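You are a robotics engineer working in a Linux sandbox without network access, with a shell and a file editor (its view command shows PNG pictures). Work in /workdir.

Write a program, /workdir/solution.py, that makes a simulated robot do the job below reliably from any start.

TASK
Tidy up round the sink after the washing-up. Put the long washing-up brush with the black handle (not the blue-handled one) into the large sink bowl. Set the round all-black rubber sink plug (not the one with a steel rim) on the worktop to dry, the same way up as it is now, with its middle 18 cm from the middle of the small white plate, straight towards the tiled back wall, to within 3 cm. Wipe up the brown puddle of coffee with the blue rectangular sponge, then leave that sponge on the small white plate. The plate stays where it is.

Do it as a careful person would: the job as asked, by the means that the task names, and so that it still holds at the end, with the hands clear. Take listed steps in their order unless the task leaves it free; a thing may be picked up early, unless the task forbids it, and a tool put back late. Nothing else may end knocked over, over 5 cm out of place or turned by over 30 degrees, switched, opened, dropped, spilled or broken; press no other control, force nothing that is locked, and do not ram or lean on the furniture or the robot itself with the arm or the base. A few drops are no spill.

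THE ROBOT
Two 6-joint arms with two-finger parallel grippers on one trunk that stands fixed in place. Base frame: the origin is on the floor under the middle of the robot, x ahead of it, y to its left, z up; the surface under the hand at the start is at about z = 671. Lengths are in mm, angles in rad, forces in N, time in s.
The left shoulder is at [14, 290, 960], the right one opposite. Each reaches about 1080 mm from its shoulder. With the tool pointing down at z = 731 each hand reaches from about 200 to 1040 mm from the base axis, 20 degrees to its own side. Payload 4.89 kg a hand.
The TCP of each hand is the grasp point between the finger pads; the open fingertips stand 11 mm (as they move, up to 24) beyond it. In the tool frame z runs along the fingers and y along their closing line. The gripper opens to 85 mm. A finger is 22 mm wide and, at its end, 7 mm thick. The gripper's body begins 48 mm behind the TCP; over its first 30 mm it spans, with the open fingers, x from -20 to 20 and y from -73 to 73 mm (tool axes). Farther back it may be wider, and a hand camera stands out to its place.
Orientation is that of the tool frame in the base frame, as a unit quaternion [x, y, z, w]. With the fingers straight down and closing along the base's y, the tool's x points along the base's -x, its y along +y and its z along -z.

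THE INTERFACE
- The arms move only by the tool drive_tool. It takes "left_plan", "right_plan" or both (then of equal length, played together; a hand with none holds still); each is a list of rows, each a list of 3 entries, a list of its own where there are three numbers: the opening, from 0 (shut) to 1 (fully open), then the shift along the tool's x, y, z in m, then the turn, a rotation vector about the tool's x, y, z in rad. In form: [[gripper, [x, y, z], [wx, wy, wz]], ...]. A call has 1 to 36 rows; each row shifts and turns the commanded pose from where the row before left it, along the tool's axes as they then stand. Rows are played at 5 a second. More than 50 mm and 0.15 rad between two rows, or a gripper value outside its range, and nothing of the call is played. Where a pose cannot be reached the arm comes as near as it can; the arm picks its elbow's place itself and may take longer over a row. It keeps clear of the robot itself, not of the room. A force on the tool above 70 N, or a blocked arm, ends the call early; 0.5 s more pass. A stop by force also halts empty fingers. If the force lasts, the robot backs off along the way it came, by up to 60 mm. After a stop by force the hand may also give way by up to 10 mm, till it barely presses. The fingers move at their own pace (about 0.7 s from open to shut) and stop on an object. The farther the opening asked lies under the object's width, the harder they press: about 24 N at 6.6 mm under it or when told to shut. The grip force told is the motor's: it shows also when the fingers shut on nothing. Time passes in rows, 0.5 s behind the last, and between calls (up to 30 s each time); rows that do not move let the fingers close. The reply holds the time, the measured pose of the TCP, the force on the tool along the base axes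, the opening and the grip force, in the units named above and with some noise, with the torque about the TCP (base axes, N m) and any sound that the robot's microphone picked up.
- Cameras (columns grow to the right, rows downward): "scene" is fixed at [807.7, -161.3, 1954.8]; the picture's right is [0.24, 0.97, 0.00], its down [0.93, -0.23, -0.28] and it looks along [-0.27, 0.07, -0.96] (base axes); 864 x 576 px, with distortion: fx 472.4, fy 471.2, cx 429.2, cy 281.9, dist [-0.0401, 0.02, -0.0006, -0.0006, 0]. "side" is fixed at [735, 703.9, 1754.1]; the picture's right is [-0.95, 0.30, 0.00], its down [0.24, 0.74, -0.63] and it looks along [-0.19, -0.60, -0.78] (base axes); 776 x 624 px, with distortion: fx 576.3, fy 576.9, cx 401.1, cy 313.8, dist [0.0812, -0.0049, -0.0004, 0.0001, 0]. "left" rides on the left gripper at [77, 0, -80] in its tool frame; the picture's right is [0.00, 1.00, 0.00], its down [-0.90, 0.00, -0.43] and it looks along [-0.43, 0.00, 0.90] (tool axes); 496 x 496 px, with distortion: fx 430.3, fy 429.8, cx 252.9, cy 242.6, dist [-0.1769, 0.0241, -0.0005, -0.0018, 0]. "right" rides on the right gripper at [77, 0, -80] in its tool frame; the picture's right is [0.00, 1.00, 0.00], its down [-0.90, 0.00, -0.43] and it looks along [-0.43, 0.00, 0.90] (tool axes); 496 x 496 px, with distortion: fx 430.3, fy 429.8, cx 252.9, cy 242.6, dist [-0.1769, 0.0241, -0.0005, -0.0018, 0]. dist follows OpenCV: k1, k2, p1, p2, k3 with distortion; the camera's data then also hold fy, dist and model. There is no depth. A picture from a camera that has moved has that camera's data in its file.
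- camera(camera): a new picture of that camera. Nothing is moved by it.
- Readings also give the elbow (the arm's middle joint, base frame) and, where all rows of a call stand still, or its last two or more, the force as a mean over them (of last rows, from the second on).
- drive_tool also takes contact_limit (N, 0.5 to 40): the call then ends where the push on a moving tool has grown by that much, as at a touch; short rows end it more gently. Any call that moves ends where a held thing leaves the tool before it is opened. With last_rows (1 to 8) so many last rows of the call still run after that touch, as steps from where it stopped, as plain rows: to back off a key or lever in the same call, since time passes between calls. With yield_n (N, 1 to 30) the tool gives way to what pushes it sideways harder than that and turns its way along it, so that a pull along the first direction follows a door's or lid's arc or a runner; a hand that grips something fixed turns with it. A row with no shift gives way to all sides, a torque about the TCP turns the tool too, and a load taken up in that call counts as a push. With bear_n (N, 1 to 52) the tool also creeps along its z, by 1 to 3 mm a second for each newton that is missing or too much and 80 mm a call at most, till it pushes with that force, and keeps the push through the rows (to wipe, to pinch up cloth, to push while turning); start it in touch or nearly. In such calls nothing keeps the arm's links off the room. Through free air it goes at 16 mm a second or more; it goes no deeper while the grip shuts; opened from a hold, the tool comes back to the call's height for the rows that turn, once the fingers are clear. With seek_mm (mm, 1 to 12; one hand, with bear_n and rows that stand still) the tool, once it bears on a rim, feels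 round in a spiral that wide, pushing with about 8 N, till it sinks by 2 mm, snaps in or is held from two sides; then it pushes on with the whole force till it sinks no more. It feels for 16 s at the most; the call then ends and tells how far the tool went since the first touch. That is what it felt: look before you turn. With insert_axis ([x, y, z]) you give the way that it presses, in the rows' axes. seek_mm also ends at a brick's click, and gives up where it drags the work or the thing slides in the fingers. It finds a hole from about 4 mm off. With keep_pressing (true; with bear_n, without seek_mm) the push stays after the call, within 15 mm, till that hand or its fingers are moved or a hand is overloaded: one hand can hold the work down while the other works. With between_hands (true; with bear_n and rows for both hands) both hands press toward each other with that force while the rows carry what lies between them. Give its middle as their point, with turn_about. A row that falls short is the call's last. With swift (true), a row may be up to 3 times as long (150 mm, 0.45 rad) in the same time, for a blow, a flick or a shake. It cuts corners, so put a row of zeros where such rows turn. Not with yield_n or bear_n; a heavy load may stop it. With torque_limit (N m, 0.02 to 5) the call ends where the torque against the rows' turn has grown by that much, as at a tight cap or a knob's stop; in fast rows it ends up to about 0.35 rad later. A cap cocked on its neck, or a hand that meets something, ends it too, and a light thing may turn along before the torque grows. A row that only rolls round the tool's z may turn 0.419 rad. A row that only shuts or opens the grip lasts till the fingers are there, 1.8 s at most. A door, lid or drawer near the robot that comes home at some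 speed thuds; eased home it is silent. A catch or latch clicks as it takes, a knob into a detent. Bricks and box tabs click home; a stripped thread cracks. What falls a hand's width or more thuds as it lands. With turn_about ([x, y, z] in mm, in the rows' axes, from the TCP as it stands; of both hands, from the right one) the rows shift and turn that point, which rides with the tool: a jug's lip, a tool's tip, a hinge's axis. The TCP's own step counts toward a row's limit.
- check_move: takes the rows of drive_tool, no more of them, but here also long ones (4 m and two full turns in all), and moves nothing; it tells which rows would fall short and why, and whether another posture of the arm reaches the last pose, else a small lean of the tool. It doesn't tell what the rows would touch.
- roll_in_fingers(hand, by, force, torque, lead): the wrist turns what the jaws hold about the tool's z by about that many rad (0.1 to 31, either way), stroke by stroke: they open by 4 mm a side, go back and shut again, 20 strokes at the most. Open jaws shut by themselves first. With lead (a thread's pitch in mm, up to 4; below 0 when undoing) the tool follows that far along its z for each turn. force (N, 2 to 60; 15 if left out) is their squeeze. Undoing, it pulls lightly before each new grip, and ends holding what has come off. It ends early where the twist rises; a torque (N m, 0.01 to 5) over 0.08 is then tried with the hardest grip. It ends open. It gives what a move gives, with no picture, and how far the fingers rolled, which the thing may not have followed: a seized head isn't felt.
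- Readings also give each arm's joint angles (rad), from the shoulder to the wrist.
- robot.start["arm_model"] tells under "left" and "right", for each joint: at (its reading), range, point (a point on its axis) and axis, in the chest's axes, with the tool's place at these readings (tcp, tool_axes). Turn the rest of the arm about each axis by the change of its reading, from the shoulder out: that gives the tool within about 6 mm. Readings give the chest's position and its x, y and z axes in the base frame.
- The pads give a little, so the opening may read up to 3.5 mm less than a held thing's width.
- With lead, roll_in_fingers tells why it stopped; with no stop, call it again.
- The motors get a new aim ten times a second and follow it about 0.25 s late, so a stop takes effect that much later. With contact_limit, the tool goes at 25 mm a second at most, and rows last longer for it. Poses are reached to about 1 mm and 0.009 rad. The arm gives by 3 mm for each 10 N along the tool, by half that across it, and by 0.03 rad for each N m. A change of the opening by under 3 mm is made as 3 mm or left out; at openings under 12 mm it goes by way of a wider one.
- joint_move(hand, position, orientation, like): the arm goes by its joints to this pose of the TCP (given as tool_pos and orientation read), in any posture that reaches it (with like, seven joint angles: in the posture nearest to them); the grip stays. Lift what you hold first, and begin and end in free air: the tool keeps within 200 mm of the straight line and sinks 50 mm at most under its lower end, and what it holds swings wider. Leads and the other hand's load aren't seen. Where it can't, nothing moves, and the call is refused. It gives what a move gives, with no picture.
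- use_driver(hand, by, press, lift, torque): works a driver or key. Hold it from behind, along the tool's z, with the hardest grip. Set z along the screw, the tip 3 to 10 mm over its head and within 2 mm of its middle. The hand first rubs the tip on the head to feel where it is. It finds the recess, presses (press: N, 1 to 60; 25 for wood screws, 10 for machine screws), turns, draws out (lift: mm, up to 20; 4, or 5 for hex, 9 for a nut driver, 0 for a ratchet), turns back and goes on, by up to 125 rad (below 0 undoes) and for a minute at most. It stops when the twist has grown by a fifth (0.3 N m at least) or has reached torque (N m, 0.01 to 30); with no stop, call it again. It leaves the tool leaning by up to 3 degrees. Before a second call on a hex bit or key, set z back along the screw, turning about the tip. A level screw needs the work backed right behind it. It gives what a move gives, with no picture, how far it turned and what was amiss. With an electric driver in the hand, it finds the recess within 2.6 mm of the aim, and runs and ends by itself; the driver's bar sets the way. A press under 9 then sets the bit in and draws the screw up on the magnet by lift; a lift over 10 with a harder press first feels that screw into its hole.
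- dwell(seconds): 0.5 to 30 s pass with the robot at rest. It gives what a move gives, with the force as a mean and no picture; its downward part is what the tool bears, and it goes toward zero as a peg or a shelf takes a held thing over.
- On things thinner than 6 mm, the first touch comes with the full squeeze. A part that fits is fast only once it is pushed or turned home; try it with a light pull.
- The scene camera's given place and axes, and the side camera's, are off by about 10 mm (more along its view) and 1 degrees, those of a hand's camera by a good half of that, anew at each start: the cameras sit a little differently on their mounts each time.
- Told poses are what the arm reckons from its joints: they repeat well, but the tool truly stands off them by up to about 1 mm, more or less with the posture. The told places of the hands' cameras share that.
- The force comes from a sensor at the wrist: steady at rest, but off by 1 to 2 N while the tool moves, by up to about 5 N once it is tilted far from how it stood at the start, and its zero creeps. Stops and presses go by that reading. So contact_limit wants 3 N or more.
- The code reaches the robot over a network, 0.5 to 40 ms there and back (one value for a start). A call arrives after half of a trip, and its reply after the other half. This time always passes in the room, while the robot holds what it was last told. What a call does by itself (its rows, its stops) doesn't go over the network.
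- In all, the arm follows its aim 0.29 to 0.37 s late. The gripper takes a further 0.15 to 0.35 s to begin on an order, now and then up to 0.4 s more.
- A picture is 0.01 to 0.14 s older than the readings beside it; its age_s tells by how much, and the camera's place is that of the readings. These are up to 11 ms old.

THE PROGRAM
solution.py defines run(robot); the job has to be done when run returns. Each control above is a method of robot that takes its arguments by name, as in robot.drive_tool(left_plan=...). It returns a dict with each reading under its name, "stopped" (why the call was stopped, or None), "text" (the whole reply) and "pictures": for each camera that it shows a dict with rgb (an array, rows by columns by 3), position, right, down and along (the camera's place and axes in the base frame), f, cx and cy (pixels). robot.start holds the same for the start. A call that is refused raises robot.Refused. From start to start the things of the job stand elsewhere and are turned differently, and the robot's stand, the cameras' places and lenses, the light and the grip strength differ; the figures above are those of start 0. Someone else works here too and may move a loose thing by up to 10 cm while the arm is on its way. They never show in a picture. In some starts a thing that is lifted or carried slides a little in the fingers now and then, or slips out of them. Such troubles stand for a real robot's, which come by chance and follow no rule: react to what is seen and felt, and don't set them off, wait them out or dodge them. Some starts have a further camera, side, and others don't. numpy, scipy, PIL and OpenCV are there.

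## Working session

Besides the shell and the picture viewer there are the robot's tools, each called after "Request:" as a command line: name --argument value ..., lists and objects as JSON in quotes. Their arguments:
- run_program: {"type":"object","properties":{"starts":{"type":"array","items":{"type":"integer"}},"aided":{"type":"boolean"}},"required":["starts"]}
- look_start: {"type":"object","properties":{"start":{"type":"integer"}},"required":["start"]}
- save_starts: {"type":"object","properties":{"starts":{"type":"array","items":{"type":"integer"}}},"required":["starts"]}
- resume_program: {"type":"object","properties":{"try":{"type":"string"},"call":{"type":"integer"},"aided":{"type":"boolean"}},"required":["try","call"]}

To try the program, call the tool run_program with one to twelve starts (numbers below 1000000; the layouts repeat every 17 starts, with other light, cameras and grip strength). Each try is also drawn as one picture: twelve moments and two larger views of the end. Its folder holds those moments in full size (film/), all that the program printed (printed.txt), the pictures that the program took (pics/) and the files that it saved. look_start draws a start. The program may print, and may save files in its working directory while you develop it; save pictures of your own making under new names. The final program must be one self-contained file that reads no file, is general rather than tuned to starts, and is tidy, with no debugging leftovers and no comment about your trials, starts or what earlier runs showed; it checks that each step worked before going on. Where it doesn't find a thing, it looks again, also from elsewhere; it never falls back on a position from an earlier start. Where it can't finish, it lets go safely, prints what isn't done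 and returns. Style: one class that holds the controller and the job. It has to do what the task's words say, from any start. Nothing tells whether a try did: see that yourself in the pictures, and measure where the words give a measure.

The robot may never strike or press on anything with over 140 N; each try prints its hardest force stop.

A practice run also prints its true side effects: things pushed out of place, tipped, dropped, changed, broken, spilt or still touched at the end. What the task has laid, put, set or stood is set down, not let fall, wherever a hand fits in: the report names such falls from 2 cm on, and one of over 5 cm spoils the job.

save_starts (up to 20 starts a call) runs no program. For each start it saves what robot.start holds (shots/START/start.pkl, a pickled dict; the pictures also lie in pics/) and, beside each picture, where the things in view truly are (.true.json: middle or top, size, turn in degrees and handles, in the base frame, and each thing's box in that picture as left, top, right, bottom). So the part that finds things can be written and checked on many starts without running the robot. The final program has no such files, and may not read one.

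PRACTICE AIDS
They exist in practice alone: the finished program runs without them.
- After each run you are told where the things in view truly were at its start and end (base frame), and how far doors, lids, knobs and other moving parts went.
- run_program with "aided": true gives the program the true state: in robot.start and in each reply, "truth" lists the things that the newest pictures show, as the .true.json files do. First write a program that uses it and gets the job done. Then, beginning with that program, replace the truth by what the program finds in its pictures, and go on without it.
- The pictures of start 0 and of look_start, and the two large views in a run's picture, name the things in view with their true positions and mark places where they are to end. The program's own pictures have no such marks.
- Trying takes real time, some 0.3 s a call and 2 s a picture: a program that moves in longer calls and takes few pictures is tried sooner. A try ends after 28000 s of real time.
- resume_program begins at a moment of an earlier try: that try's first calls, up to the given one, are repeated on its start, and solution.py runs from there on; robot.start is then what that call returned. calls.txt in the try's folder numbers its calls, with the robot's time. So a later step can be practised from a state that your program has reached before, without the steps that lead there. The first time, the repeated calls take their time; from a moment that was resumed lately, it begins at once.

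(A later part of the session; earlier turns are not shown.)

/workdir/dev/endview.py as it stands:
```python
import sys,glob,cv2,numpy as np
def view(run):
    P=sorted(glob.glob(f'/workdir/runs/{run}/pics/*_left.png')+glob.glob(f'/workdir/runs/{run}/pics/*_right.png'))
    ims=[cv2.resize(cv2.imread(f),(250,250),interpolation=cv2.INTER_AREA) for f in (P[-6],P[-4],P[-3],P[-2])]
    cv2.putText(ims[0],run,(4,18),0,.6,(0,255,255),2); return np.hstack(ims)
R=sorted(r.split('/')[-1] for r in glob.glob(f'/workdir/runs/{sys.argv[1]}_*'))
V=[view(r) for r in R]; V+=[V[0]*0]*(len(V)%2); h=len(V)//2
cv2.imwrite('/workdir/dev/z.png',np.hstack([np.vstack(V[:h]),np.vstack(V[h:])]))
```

View /workdir/dev/z.png

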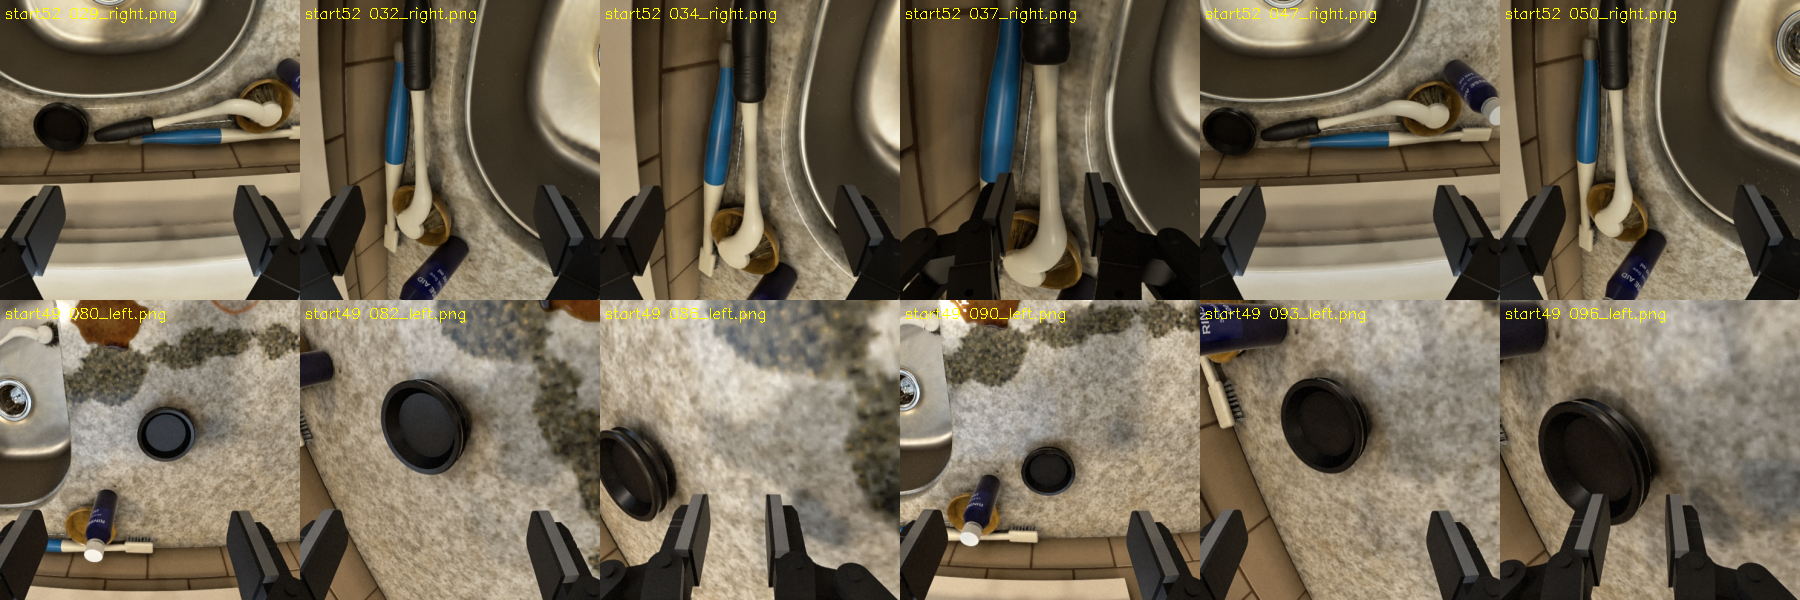

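Request:
run_program --starts '[55,56,57,58,59,60,61,62,63,64,65,66]'

```text
start 55: the program ran to its end; ended at 226 s after 124 calls; force stops 0; side effects: none; picture: runs/027_start55/film.png
truly, at the start (base frame, mm): dish brush middle [883.0, -138.0, 937.0], turned -90.0 degrees; large sink bowl top [550.0, -266.0, 667.0], turned -90.0 degrees; rubber stopper middle [895.0, -339.0, 924.0], turned -90.0 degrees; left worktop top [550.0, 370.0, 910.0], turned -90.0 degrees; blue sponge middle [380.0, 50.0, 923.0]; side plate top [506.0, 431.0, 916.0], turned -90.0 degrees; side plate middle [506.0, 431.0, 920.0], turned -90.0 degrees; lid middle [814.0, 14.0, 1039.0], turned -50.0 degrees; top drawer middle [563.0, 332.0, 780.0], slid to 0.0 (shut 0.0, open 477.0); rinse aid bottle middle [814.0, 14.0, 977.0], turned -50.0 degrees
truly, at the end (base frame, mm): dish brush middle [563.0, -257.0, 690.0], turned -90.0 degrees; large sink bowl top [550.0, -266.0, 667.0], turned -90.0 degrees; rubber stopper middle [686.0, 431.0, 924.0], turned 7.0 degrees; left worktop top [550.0, 370.0, 910.0], turned -90.0 degrees; blue sponge middle [505.0, 430.0, 929.0]; side plate top [506.0, 431.0, 916.0], turned -90.0 degrees; side plate middle [506.0, 431.0, 920.0], turned -90.0 degrees; tap spout middle [765.0, -492.0, 1259.0], turned to 0.0 degrees (shut -42.0, open 42.0)
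truly, parts that move: top drawer slides from 0 (shut) to 477 (open) mm: 0 at the start, 0 to 0 on the way, 0 at the end; tap spout turns from -42 (shut) to 42 (open) degrees: 0 at the start, 0 to 0 on the way, 0 at the end; tap lever turns from 0 (shut) to 28 (open) degrees: 0 at the start, 0 to 0 on the way, 0 at the end; tap heat control turns from 0 (shut) to 60 (open) degrees: 0 at the start, 0 to 0 on the way, 0 at the end; second drawer slides from 0 (shut) to 477 (open) mm: 0 at the start, 0 to 0 on the way, 0 at the end
The job is done.

start 56: the program ran to its end; ended at 196 s after 108 calls; force stops 0; side effects: none; picture: runs/027_start56/film.png
truly, at the start (base frame, mm): dish brush middle [883.0, -138.0, 937.0], turned -90.0 degrees; large sink bowl top [550.0, -266.0, 667.0], turned -90.0 degrees; rubber stopper middle [895.0, -339.0, 924.0], turned -90.0 degrees; left worktop top [550.0, 370.0, 910.0], turned -90.0 degrees; blue sponge middle [380.0, 50.0, 923.0]; side plate top [456.0, 438.0, 916.0], turned -90.0 degrees; side plate middle [456.0, 438.0, 920.0], turned -90.0 degrees; lid middle [814.0, 14.0, 1039.0], turned -50.0 degrees
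truly, at the end (base frame, mm): dish brush middle [561.0, -257.0, 690.0], turned -86.0 degrees; large sink bowl top [550.0, -266.0, 667.0], turned -90.0 degrees; rubber stopper middle [635.0, 437.0, 924.0], turned -5.0 degrees; left worktop top [550.0, 370.0, 910.0], turned -90.0 degrees; blue sponge middle [456.0, 437.0, 929.0]; side plate top [456.0, 438.0, 916.0], turned -90.0 degrees; side plate middle [456.0, 438.0, 920.0], turned -90.0 degrees; tap spout middle [765.0, -492.0, 1259.0], turned to 0.0 degrees (shut -42.0, open 42.0)
truly, parts that move: tap spout turns from -42 (shut) to 42 (open) degrees: 0 at the start, 0 to 0 on the way, 0 at the end; tap lever turns from 0 (shut) to 28 (open) degrees: 0 at the start, 0 to 0 on the way, 0 at the end; tap heat control turns from 0 (shut) to 60 (open) degrees: 0 at the start, 0 to 0 on the way, 0 at the end
The job is done.

start 57: the program ran to its end; ended at 227 s after 123 calls; force stops 0; side effects: none; picture: runs/027_start57/film.png
truly, at the start (base frame, mm): dish brush middle [883.0, -88.0, 937.0], turned -90.0 degrees; large sink bowl top [550.0, -216.0, 667.0], turned -90.0 degrees; rubber stopper middle [895.0, -289.0, 924.0], turned -90.0 degrees; left worktop top [550.0, 420.0, 910.0], turned -90.0 degrees; blue sponge middle [380.0, 100.0, 923.0]; side plate top [488.0, 559.0, 916.0], turned -90.0 degrees; side plate middle [488.0, 559.0, 920.0], turned -90.0 degrees; lid middle [814.0, 64.0, 1039.0], turned -50.0 degrees; top drawer middle [563.0, 382.0, 780.0], slid to 0.0 (shut 0.0, open 477.0)
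truly, at the end (base frame, mm): dish brush middle [563.0, -205.0, 690.0], turned -87.0 degrees; large sink bowl top [550.0, -216.0, 667.0], turned -90.0 degrees; rubber stopper middle [671.0, 559.0, 924.0], turned 33.0 degrees; left worktop top [550.0, 420.0, 910.0], turned -90.0 degrees; blue sponge middle [487.0, 558.0, 929.0]; side plate top [488.0, 559.0, 916.0], turned -90.0 degrees; side plate middle [488.0, 559.0, 920.0], turned -90.0 degrees; tap spout middle [765.0, -443.0, 1259.0], turned to 0.0 degrees (shut -42.0, open 42.0)
truly, parts that move: top drawer slides from 0 (shut) to 477 (open) mm: 0 at the start, 0 to 0 on the way, 0 at the end; tap spout turns from -42 (shut) to 42 (open) degrees: 0 at the start, 0 to 0 on the way, 0 at the end; tap lever turns from 0 (shut) to 28 (open) degrees: 0 at the start, 0 to 0 on the way, 0 at the end; tap heat control turns from 0 (shut) to 60 (open) degrees: 0 at the start, 0 to 0 on the way, 0 at the end; second drawer slides from 0 (shut) to 477 (open) mm: 0 at the start, 0 to 0 on the way, 0 at the end
The job is done.

start 58: the program ran to its end; ended at 206 s after 111 calls; force stops 0; side effects: none; picture: runs/027_start58/film.png
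truly, at the start (base frame, mm): dish brush middle [883.0, -138.0, 937.0], turned -90.0 degrees; large sink bowl top [550.0, -266.0, 667.0], turned -90.0 degrees; rubber stopper middle [895.0, -339.0, 924.0], turned -90.0 degrees; left worktop top [550.0, 370.0, 910.0], turned -90.0 degrees; blue sponge middle [380.0, 50.0, 923.0]; side plate top [405.0, 391.0, 916.0], turned -90.0 degrees; side plate middle [405.0, 391.0, 920.0], turned -90.0 degrees; lid middle [814.0, 14.0, 1039.0], turned -50.0 degrees; tap spout middle [765.0, -493.0, 1259.0], turned to 0.0 degrees (shut -42.0, open 42.0); rinse aid bottle middle [814.0, 14.0, 977.0], turned -50.0 degrees; top drawer middle [563.0, 332.0, 780.0], slid to 0.0 (shut 0.0, open 477.0)
truly, at the end (base frame, mm): dish brush middle [548.0, -263.0, 691.0], turned -85.0 degrees; large sink bowl top [550.0, -266.0, 667.0], turned -90.0 degrees; rubber stopper middle [589.0, 392.0, 924.0], turned -7.0 degrees; left worktop top [550.0, 370.0, 910.0], turned -90.0 degrees; blue sponge middle [405.0, 391.0, 929.0]; side plate top [405.0, 391.0, 916.0], turned -90.0 degrees; side plate middle [405.0, 391.0, 920.0], turned -90.0 degrees; tap spout middle [765.0, -493.0, 1259.0], turned to 0.0 degrees (shut -42.0, open 42.0)
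truly, parts that move: tap spout turns from -42 (shut) to 42 (open) degrees: 0 at the start, 0 to 0 on the way, 0 at the end; top drawer slides from 0 (shut) to 477 (open) mm: 0 at the start, 0 to 0 on the way, 0 at the end; tap lever turns from 0 (shut) to 28 (open) degrees: 0 at the start, 0 to 0 on the way, 0 at the end; tap heat control turns from 0 (shut) to 60 (open) degrees: 0 at the start, 0 to 0 on the way, 0 at the end; second drawer slides from 0 (shut) to 477 (open) mm: 0 at the start, 0 to 0 on the way, 0 at the end
The job is done.

start 59: the program ran to its end; ended at 201 s after 109 calls; force stops 0; side effects: none; picture: runs/027_start59/film.png
truly, at the start (base frame, mm): dish brush middle [883.0, -188.0, 937.0], turned -90.0 degrees; large sink bowl top [550.0, -316.0, 667.0], turned -90.0 degrees; rubber stopper middle [895.0, -389.0, 924.0], turned -90.0 degrees; left worktop top [550.0, 320.0, 910.0], turned -90.0 degrees; blue sponge middle [380.0, 0.0, 923.0]; side plate top [476.0, 397.0, 916.0], turned -90.0 degrees; tap spout middle [765.0, -542.0, 1259.0], turned to 0.0 degrees (shut -42.0, open 42.0); side plate middle [476.0, 397.0, 920.0], turned -90.0 degrees; lid middle [814.0, -36.0, 1039.0], turned -50.0 degrees
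truly, at the end (base frame, mm): dish brush middle [560.0, -307.0, 690.0], turned -89.0 degrees; large sink bowl top [550.0, -316.0, 667.0], turned -90.0 degrees; rubber stopper middle [656.0, 398.0, 924.0], turned -4.0 degrees; left worktop top [550.0, 320.0, 910.0], turned -90.0 degrees; blue sponge middle [477.0, 396.0, 929.0]; side plate top [476.0, 397.0, 916.0], turned -90.0 degrees; side plate middle [476.0, 397.0, 920.0], turned -90.0 degrees; tap spout middle [765.0, -542.0, 1259.0], turned to 0.0 degrees (shut -42.0, open 42.0)
truly, parts that move: tap spout turns from -42 (shut) to 42 (open) degrees: 0 at the start, 0 to 0 on the way, 0 at the end; top drawer slides from 0 (shut) to 477 (open) mm: 0 at the start, 0 to 0 on the way, 0 at the end; tap lever turns from 0 (shut) to 28 (open) degrees: 0 at the start, 0 to 0 on the way, 0 at the end; tap heat control turns from 0 (shut) to 60 (open) degrees: 0 at the start, 0 to 0 on the way, 0 at the end; left sink cupboard door turns from 0 (shut) to 108 (open) degrees: 0 at the start, 0 to 0 on the way, 0 at the end; second drawer slides from 0 (shut) to 477 (open) mm: 0 at the start, 0 to 0 on the way, 0 at the end
The job is done.

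start 60: the program ran to its end; ended at 201 s after 108 calls; force stops 0; side effects: none; picture: runs/027_start60/film.png
truly, at the start (base frame, mm): dish brush middle [883.0, -188.0, 937.0], turned -90.0 degrees; large sink bowl top [550.0, -316.0, 667.0], turned -90.0 degrees; rubber stopper middle [895.0, -389.0, 924.0], turned -90.0 degrees; left worktop top [550.0, 320.0, 910.0], turned -90.0 degrees; blue sponge middle [380.0, 0.0, 923.0]; side plate top [414.0, 442.0, 916.0], turned -90.0 degrees; lid middle [814.0, -36.0, 1039.0], turned -50.0 degrees; rinse aid bottle middle [814.0, -36.0, 977.0], turned -50.0 degrees; side plate middle [414.0, 442.0, 920.0], turned -90.0 degrees; brush dish middle [871.0, -70.0, 922.0], turned -90.0 degrees; tap spout middle [765.0, -542.0, 1259.0], turned to 0.0 degrees (shut -42.0, open 42.0)
truly, at the end (base frame, mm): dish brush middle [561.0, -307.0, 690.0], turned -88.0 degrees; large sink bowl top [550.0, -316.0, 667.0], turned -90.0 degrees; rubber stopper middle [595.0, 444.0, 924.0], turned 2.0 degrees; left worktop top [550.0, 320.0, 910.0], turned -90.0 degrees; blue sponge middle [414.0, 442.0, 929.0]; side plate top [414.0, 442.0, 916.0], turned -90.0 degrees; side plate middle [414.0, 442.0, 920.0], turned -90.0 degrees; tap spout middle [765.0, -542.0, 1259.0], turned to 0.0 degrees (shut -42.0, open 42.0)
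truly, parts that move: tap spout turns from -42 (shut) to 42 (open) degrees: 0 at the start, 0 to 0 on the way, 0 at the end; top drawer slides from 0 (shut) to 477 (open) mm: 0 at the start, 0 to 0 on the way, 0 at the end; tap lever turns from 0 (shut) to 28 (open) degrees: 0 at the start, 0 to 0 on the way, 0 at the end; tap heat control turns from 0 (shut) to 60 (open) degrees: 0 at the start, 0 to 0 on the way, 0 at the end
The job is done.

start 61: the program ran to its end; ended at 194 s after 108 calls; force stops 0; side effects: none; picture: runs/027_start61/film.png
truly, at the start (base frame, mm): dish brush middle [883.0, -188.0, 937.0], turned -90.0 degrees; large sink bowl top [550.0, -316.0, 667.0], turned -90.0 degrees; rubber stopper middle [895.0, -389.0, 924.0], turned -90.0 degrees; left worktop top [550.0, 320.0, 910.0], turned -90.0 degrees; blue sponge middle [380.0, 0.0, 923.0]; side plate top [410.0, 229.0, 916.0], turned -90.0 degrees; side plate middle [410.0, 229.0, 920.0], turned -90.0 degrees; lid middle [814.0, -36.0, 1039.0], turned -50.0 degrees; rinse aid bottle middle [814.0, -36.0, 977.0], turned -50.0 degrees
truly, at the end (base frame, mm): dish brush middle [562.0, -305.0, 690.0], turned -90.0 degrees; large sink bowl top [550.0, -316.0, 667.0], turned -90.0 degrees; rubber stopper middle [593.0, 228.0, 924.0], turned -7.0 degrees; left worktop top [550.0, 320.0, 910.0], turned -90.0 degrees; blue sponge middle [411.0, 229.0, 929.0]; side plate top [410.0, 229.0, 916.0], turned -90.0 degrees; side plate middle [410.0, 229.0, 920.0], turned -90.0 degrees
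truly, parts that move: tap spout turns from -42 (shut) to 42 (open) degrees: 0 at the start, 0 to 0 on the way, 0 at the end; tap lever turns from 0 (shut) to 28 (open) degrees: 0 at the start, 0 to 0 on the way, 0 at the end; tap heat control turns from 0 (shut) to 60 (open) degrees: 0 at the start, 0 to 0 on the way, 0 at the end
The job is done.

start 62: the program ran to its end; ended at 203 s after 109 calls; force stops 0; side effects: none; picture: runs/027_start62/film.png
truly, at the start (base frame, mm): dish brush middle [883.0, -188.0, 937.0], turned -90.0 degrees; large sink bowl top [550.0, -316.0, 667.0], turned -90.0 degrees; rubber stopper middle [895.0, -389.0, 924.0], turned -90.0 degrees; left worktop top [550.0, 320.0, 910.0], turned -90.0 degrees; blue sponge middle [380.0, 0.0, 923.0]; side plate top [431.0, 458.0, 916.0], turned -90.0 degrees; side plate middle [431.0, 458.0, 920.0], turned -90.0 degrees; lid middle [814.0, -36.0, 1039.0], turned -50.0 degrees; rinse aid bottle middle [814.0, -36.0, 977.0], turned -50.0 degrees; tap spout middle [765.0, -543.0, 1259.0], turned to 0.0 degrees (shut -42.0, open 42.0)
truly, at the end (base frame, mm): dish brush middle [562.0, -306.0, 690.0], turned -88.0 degrees; large sink bowl top [550.0, -316.0, 667.0], turned -90.0 degrees; rubber stopper middle [615.0, 458.0, 924.0], turned 0.0 degrees; left worktop top [550.0, 320.0, 910.0], turned -90.0 degrees; blue sponge middle [431.0, 457.0, 929.0]; side plate top [431.0, 458.0, 916.0], turned -90.0 degrees; side plate middle [431.0, 458.0, 920.0], turned -90.0 degrees; tap spout middle [765.0, -543.0, 1259.0], turned to 0.0 degrees (shut -42.0, open 42.0)
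truly, parts that move: tap spout turns from -42 (shut) to 42 (open) degrees: 0 at the start, 0 to 0 on the way, 0 at the end; tap lever turns from 0 (shut) to 28 (open) degrees: 0 at the start, 0 to 0 on the way, 0 at the end; tap heat control turns from 0 (shut) to 60 (open) degrees: 0 at the start, 0 to 0 on the way, 0 at the end
The job is done.

start 63: the program ran to its end; ended at 198 s after 109 calls; force stops 0; side effects: none; picture: runs/027_start63/film.png
truly, at the start (base frame, mm): dish brush middle [933.0, -138.0, 937.0], turned -90.0 degrees; large sink bowl top [600.0, -266.0, 667.0], turned -90.0 degrees; rubber stopper middle [945.0, -339.0, 924.0], turned -90.0 degrees; left worktop top [600.0, 370.0, 910.0], turned -90.0 degrees; blue sponge middle [430.0, 50.0, 923.0]; side plate top [509.0, 419.0, 916.0], turned -90.0 degrees; side plate middle [509.0, 419.0, 920.0], turned -90.0 degrees
truly, at the end (base frame, mm): dish brush middle [610.0, -255.0, 690.0], turned -90.0 degrees; large sink bowl top [600.0, -266.0, 667.0], turned -90.0 degrees; rubber stopper middle [688.0, 417.0, 924.0], turned -8.0 degrees; left worktop top [600.0, 370.0, 910.0], turned -90.0 degrees; blue sponge middle [509.0, 419.0, 929.0]; side plate top [509.0, 419.0, 916.0], turned -90.0 degrees; side plate middle [509.0, 419.0, 920.0], turned -90.0 degrees
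truly, parts that move: tap spout turns from -42 (shut) to 42 (open) degrees: 0 at the start, 0 to 0 on the way, 0 at the end; tap lever turns from 0 (shut) to 28 (open) degrees: 0 at the start, 0 to 0 on the way, 0 at the end; tap heat control turns from 0 (shut) to 60 (open) degrees: 0 at the start, 0 to 0 on the way, 0 at the end
The job is done.

start 64: the program ran to its end; ended at 235 s after 123 calls; force stops 0; side effects: none; picture: runs/027_start64/film.png
truly, at the start (base frame, mm): dish brush middle [883.0, -138.0, 937.0], turned -90.0 degrees; large sink bowl top [550.0, -266.0, 667.0], turned -90.0 degrees; rubber stopper middle [895.0, -339.0, 924.0], turned -90.0 degrees; left worktop top [550.0, 370.0, 910.0], turned -90.0 degrees; blue sponge middle [380.0, 50.0, 923.0]; side plate top [512.0, 487.0, 916.0], turned -90.0 degrees; side plate middle [512.0, 487.0, 920.0], turned -90.0 degrees; tap spout middle [765.0, -493.0, 1259.0], turned to 0.0 degrees (shut -42.0, open 42.0); lid middle [814.0, 14.0, 1039.0], turned -50.0 degrees; top drawer middle [563.0, 332.0, 780.0], slid to 0.0 (shut 0.0, open 477.0); rinse aid bottle middle [814.0, 14.0, 977.0], turned -50.0 degrees; tap lever middle [844.0, -544.0, 1027.0], turned to 0.0 degrees (shut 0.0, open 28.0); straw brush middle [907.0, -127.0, 913.0], turned -87.0 degrees; tap heat control middle [845.0, -538.0, 997.0], turned to 0.0 degrees (shut 0.0, open 60.0); brush dish middle [871.0, -20.0, 922.0], turned -90.0 degrees
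truly, at the end (base frame, mm): dish brush middle [557.0, -254.0, 690.0], turned -87.0 degrees; large sink bowl top [550.0, -266.0, 667.0], turned -90.0 degrees; rubber stopper middle [692.0, 486.0, 924.0], turned 10.0 degrees; left worktop top [550.0, 370.0, 910.0], turned -90.0 degrees; blue sponge middle [511.0, 486.0, 929.0]; side plate top [512.0, 487.0, 916.0], turned -90.0 degrees; side plate middle [512.0, 487.0, 920.0], turned -90.0 degrees; tap spout middle [765.0, -493.0, 1259.0], turned to 0.0 degrees (shut -42.0, open 42.0)
truly, parts that move: tap spout turns from -42 (shut) to 42 (open) degrees: 0 at the start, 0 to 0 on the way, 0 at the end; top drawer slides from 0 (shut) to 477 (open) mm: 0 at the start, 0 to 0 on the way, 0 at the end; tap lever turns from 0 (shut) to 28 (open) degrees: 0 at the start, 0 to 0 on the way, 0 at the end; tap heat control turns from 0 (shut) to 60 (open) degrees: 0 at the start, 0 to 0 on the way, 0 at the end; second drawer slides from 0 (shut) to 477 (open) mm: 0 at the start, 0 to 0 on the way, 0 at the end
The job is done.

start 65: the program ran to its end; ended at 200 s after 108 calls; force stops 0; side effects: none; picture: runs/027_start65/film.png
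truly, at the start (base frame, mm): dish brush middle [883.0, -188.0, 937.0], turned -90.0 degrees; large sink bowl top [550.0, -316.0, 667.0], turned -90.0 degrees; rubber stopper middle [895.0, -389.0, 924.0], turned -90.0 degrees; left worktop top [550.0, 320.0, 910.0], turned -90.0 degrees; blue sponge middle [380.0, 0.0, 923.0]; side plate top [420.0, 282.0, 916.0], turned -90.0 degrees; side plate middle [420.0, 282.0, 920.0], turned -90.0 degrees; lid middle [814.0, -36.0, 1039.0], turned -50.0 degrees; tap spout middle [765.0, -542.0, 1259.0], turned to 0.0 degrees (shut -42.0, open 42.0); top drawer middle [563.0, 282.0, 780.0], slid to 0.0 (shut 0.0, open 477.0); rinse aid bottle middle [814.0, -36.0, 977.0], turned -50.0 degrees
truly, at the end (base frame, mm): dish brush middle [557.0, -305.0, 690.0], turned -87.0 degrees; large sink bowl top [550.0, -316.0, 667.0], turned -90.0 degrees; rubber stopper middle [599.0, 282.0, 924.0], turned -6.0 degrees; left worktop top [550.0, 320.0, 910.0], turned -90.0 degrees; blue sponge middle [420.0, 282.0, 929.0]; side plate top [420.0, 282.0, 916.0], turned -90.0 degrees; side plate middle [420.0, 282.0, 920.0], turned -90.0 degrees; tap spout middle [765.0, -542.0, 1259.0], turned to 0.0 degrees (shut -42.0, open 42.0)
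truly, parts that move: tap spout turns from -42 (shut) to 42 (open) degrees: 0 at the start, 0 to 0 on the way, 0 at the end; top drawer slides from 0 (shut) to 477 (open) mm: 0 at the start, 0 to 0 on the way, 0 at the end; tap lever turns from 0 (shut) to 28 (open) degrees: 0 at the start, 0 to 0 on the way, 0 at the end; tap heat control turns from 0 (shut) to 60 (open) degrees: 0 at the start, 0 to 0 on the way, 0 at the end
The job is done.

start 66: the program ran to its end; ended at 231 s after 123 calls; force stops 0; side effects: none; picture: runs/027_start66/film.png
truly, at the start (base frame, mm): dish brush middle [883.0, -88.0, 937.0], turned -90.0 degrees; large sink bowl top [550.0, -216.0, 667.0], turned -90.0 degrees; rubber stopper middle [895.0, -289.0, 924.0], turned -90.0 degrees; left worktop top [550.0, 420.0, 910.0], turned -90.0 degrees; blue sponge middle [380.0, 100.0, 923.0]; side plate top [508.0, 480.0, 916.0], turned -90.0 degrees; side plate middle [508.0, 480.0, 920.0], turned -90.0 degrees; tap spout middle [765.0, -442.0, 1259.0], turned to 0.0 degrees (shut -42.0, open 42.0)
truly, at the end (base frame, mm): dish brush middle [569.0, -203.0, 690.0], turned -90.0 degrees; large sink bowl top [550.0, -216.0, 667.0], turned -90.0 degrees; rubber stopper middle [688.0, 478.0, 924.0], turned 26.0 degrees; left worktop top [550.0, 420.0, 910.0], turned -90.0 degrees; blue sponge middle [507.0, 479.0, 929.0]; side plate top [508.0, 480.0, 916.0], turned -90.0 degrees; side plate middle [508.0, 480.0, 920.0], turned -90.0 degrees; tap spout middle [765.0, -442.0, 1259.0], turned to 0.0 degrees (shut -42.0, open 42.0)
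truly, parts that move: tap spout turns from -42 (shut) to 42 (open) degrees: 0 at the start, 0 to 0 on the way, 0 at the end; tap lever turns from 0 (shut) to 28 (open) degrees: 0 at the start, 0 to 0 on the way, 0 at the end; tap heat control turns from 0 (shut) to 60 (open) degrees: 0 at the start, 0 to 0 on the way, 0 at the end
The job is done.
```

```bash
cd /workdir && python dev/endview.py 027 && for s in 55 57 58 59 62 63 64 66; do echo -n "$s: "; awk '{printf "%s", ($4=="camera"?"C":".")} END{print ""}' runs/027_start$s/calls.txt; done; for s in 43 44 45 46 47 48 49 50 51 52 53 54; do echo -n "$s: "; awk '{printf "%s", ($4=="camera"?"C":".")} END{print ""}' runs/026_start$s/calls.txt; done
```

```text
55: .C.C.C.C..C.C.C.C.C.C.C.C.C..C............C.C..C.C..C..........C.C..C.........C.C.C.C.C..............C.....C.C.C.C.C.C.C.C..
57: .C.C.C.C..C.C.C.C.C.C.C.C.C..C...........C.C..C.C..C..........C.C..C.........C.C.C.C.C..............C.....C.C.C.C.C.C.C.C..
58: .C.C.C.C..C.C.C.C.C.C.C.C.C..C............C.C.C..C.C..C..........C.C.C.C.C..............C.....C.C.C.C.C.C.C.C..
59: .C.C.C.C..C.C.C.C.C.C.C.C.C..C............C.C..C.C..C..........C.C.C.C.C..............C.....C.C.C.C.C.C.C.C..
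62: .C.C.C.C..C.C.C.C.C.C.C.C.C..C............C.C..C.C..C..........C.C.C.C.C..............C.....C.C.C.C.C.C.C.C..
63: .C.C.C.C..C.C.C.C.C.C.C.C.C..C...........C.C..C.C..C...........C.C.C.C.C..............C.....C.C.C.C.C.C.C.C..
64: .C.C.C.C..C.C.C.C.C.C.C.C.C..C...........C.C..C.C..C..........C.C..C.........C.C.C.C.C..............C.....C.C.C.C.C.C.C.C..
66: .C.C.C.C..C.C.C.C.C.C.C.C.C..C...........C.C..C.C..C..........C.C..C.........C.C.C.C.C..............C.....C.C.C.C.C.C.C.C..
43: .C.C.C.C..C.C.C.C.C.C.C.C.C..C...........C.C..C.C..C..........C.C.C.C.C..............C.....C.C.C.C.C.C.C.C..
44: .C.C.C.C..C.C.C.C.C.C.C.C..C............C.C..C.C..C..........C.C.C.C.C..............C.....C.C.C.C.C.C.C.C..
45: .C.C.C.C..C.C.C.C.C.C.C.C.C..C............C.C..C.C..C..........C.C.C.C.C..............C.....C.C.C.C.C.C.C.C..
46: .C.C.C.C..C.C.C.C.C.C.C.C.C..C...........C.C..C.C..C..........C.C.C.C.C..............C.....C.C.C.C.C.C.C.C..
47: .C.C.C.C..C.C.C.C.C.C.C.C.C..C...........C.C..C.C..C...........C.C..C.........C.C.C.C.C..............C.....C.C.C.C.C.C.C.C..
48: .C.C.C.C..C.C.C.C.C.C.C.C.C..C...........C.C..C.C..C..........C.C.C.C.C..............C.....C.C.C.C.C.C.C.C..
49: .C.C.C.C..C.C.C.C.C.C.C.C.C..C...........C.C..C.C..C..........C.C..C...C.C..C.........C.C.C.C.C..............C.....C.C.C.C.C.C.C.C..
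50: .C.C.C.C..C.C.C.C.C.C.C.C.C..C...........C.C..C.C..C..........C.C..C..........C.C.C.C.C..............C.....C.C.C.C.C.C.C.C..
51: .C.C.C.C..C.C.C.C.C.C.C.C.C..C...........C.C..C.C..C..........C.C.C.C.C..............C.....C.C.C.C.C.C.C.C..
52: .C.C.C.C..C.C.C.C.C.C.C.C.C..C......C.C.C..C...........C.C.C.C..C.C..C..........C.C.C.C.C..............C.....C.C.C.C.C.C.C.C..
53: .C.C.C.C..C.C.C.C.C.C.C.C.C..C...........C.C..C.C..C..........C.C.C.C.C..............C.....C.C.C.C.C.C.C.C.C..
54: .C.C.C.C..C.C.C.C.C.C.C.C.C..C...........C.C..C.C..C..........C.C.C.C.C..............C.....C.C.C.C.C.C.C.C..
```

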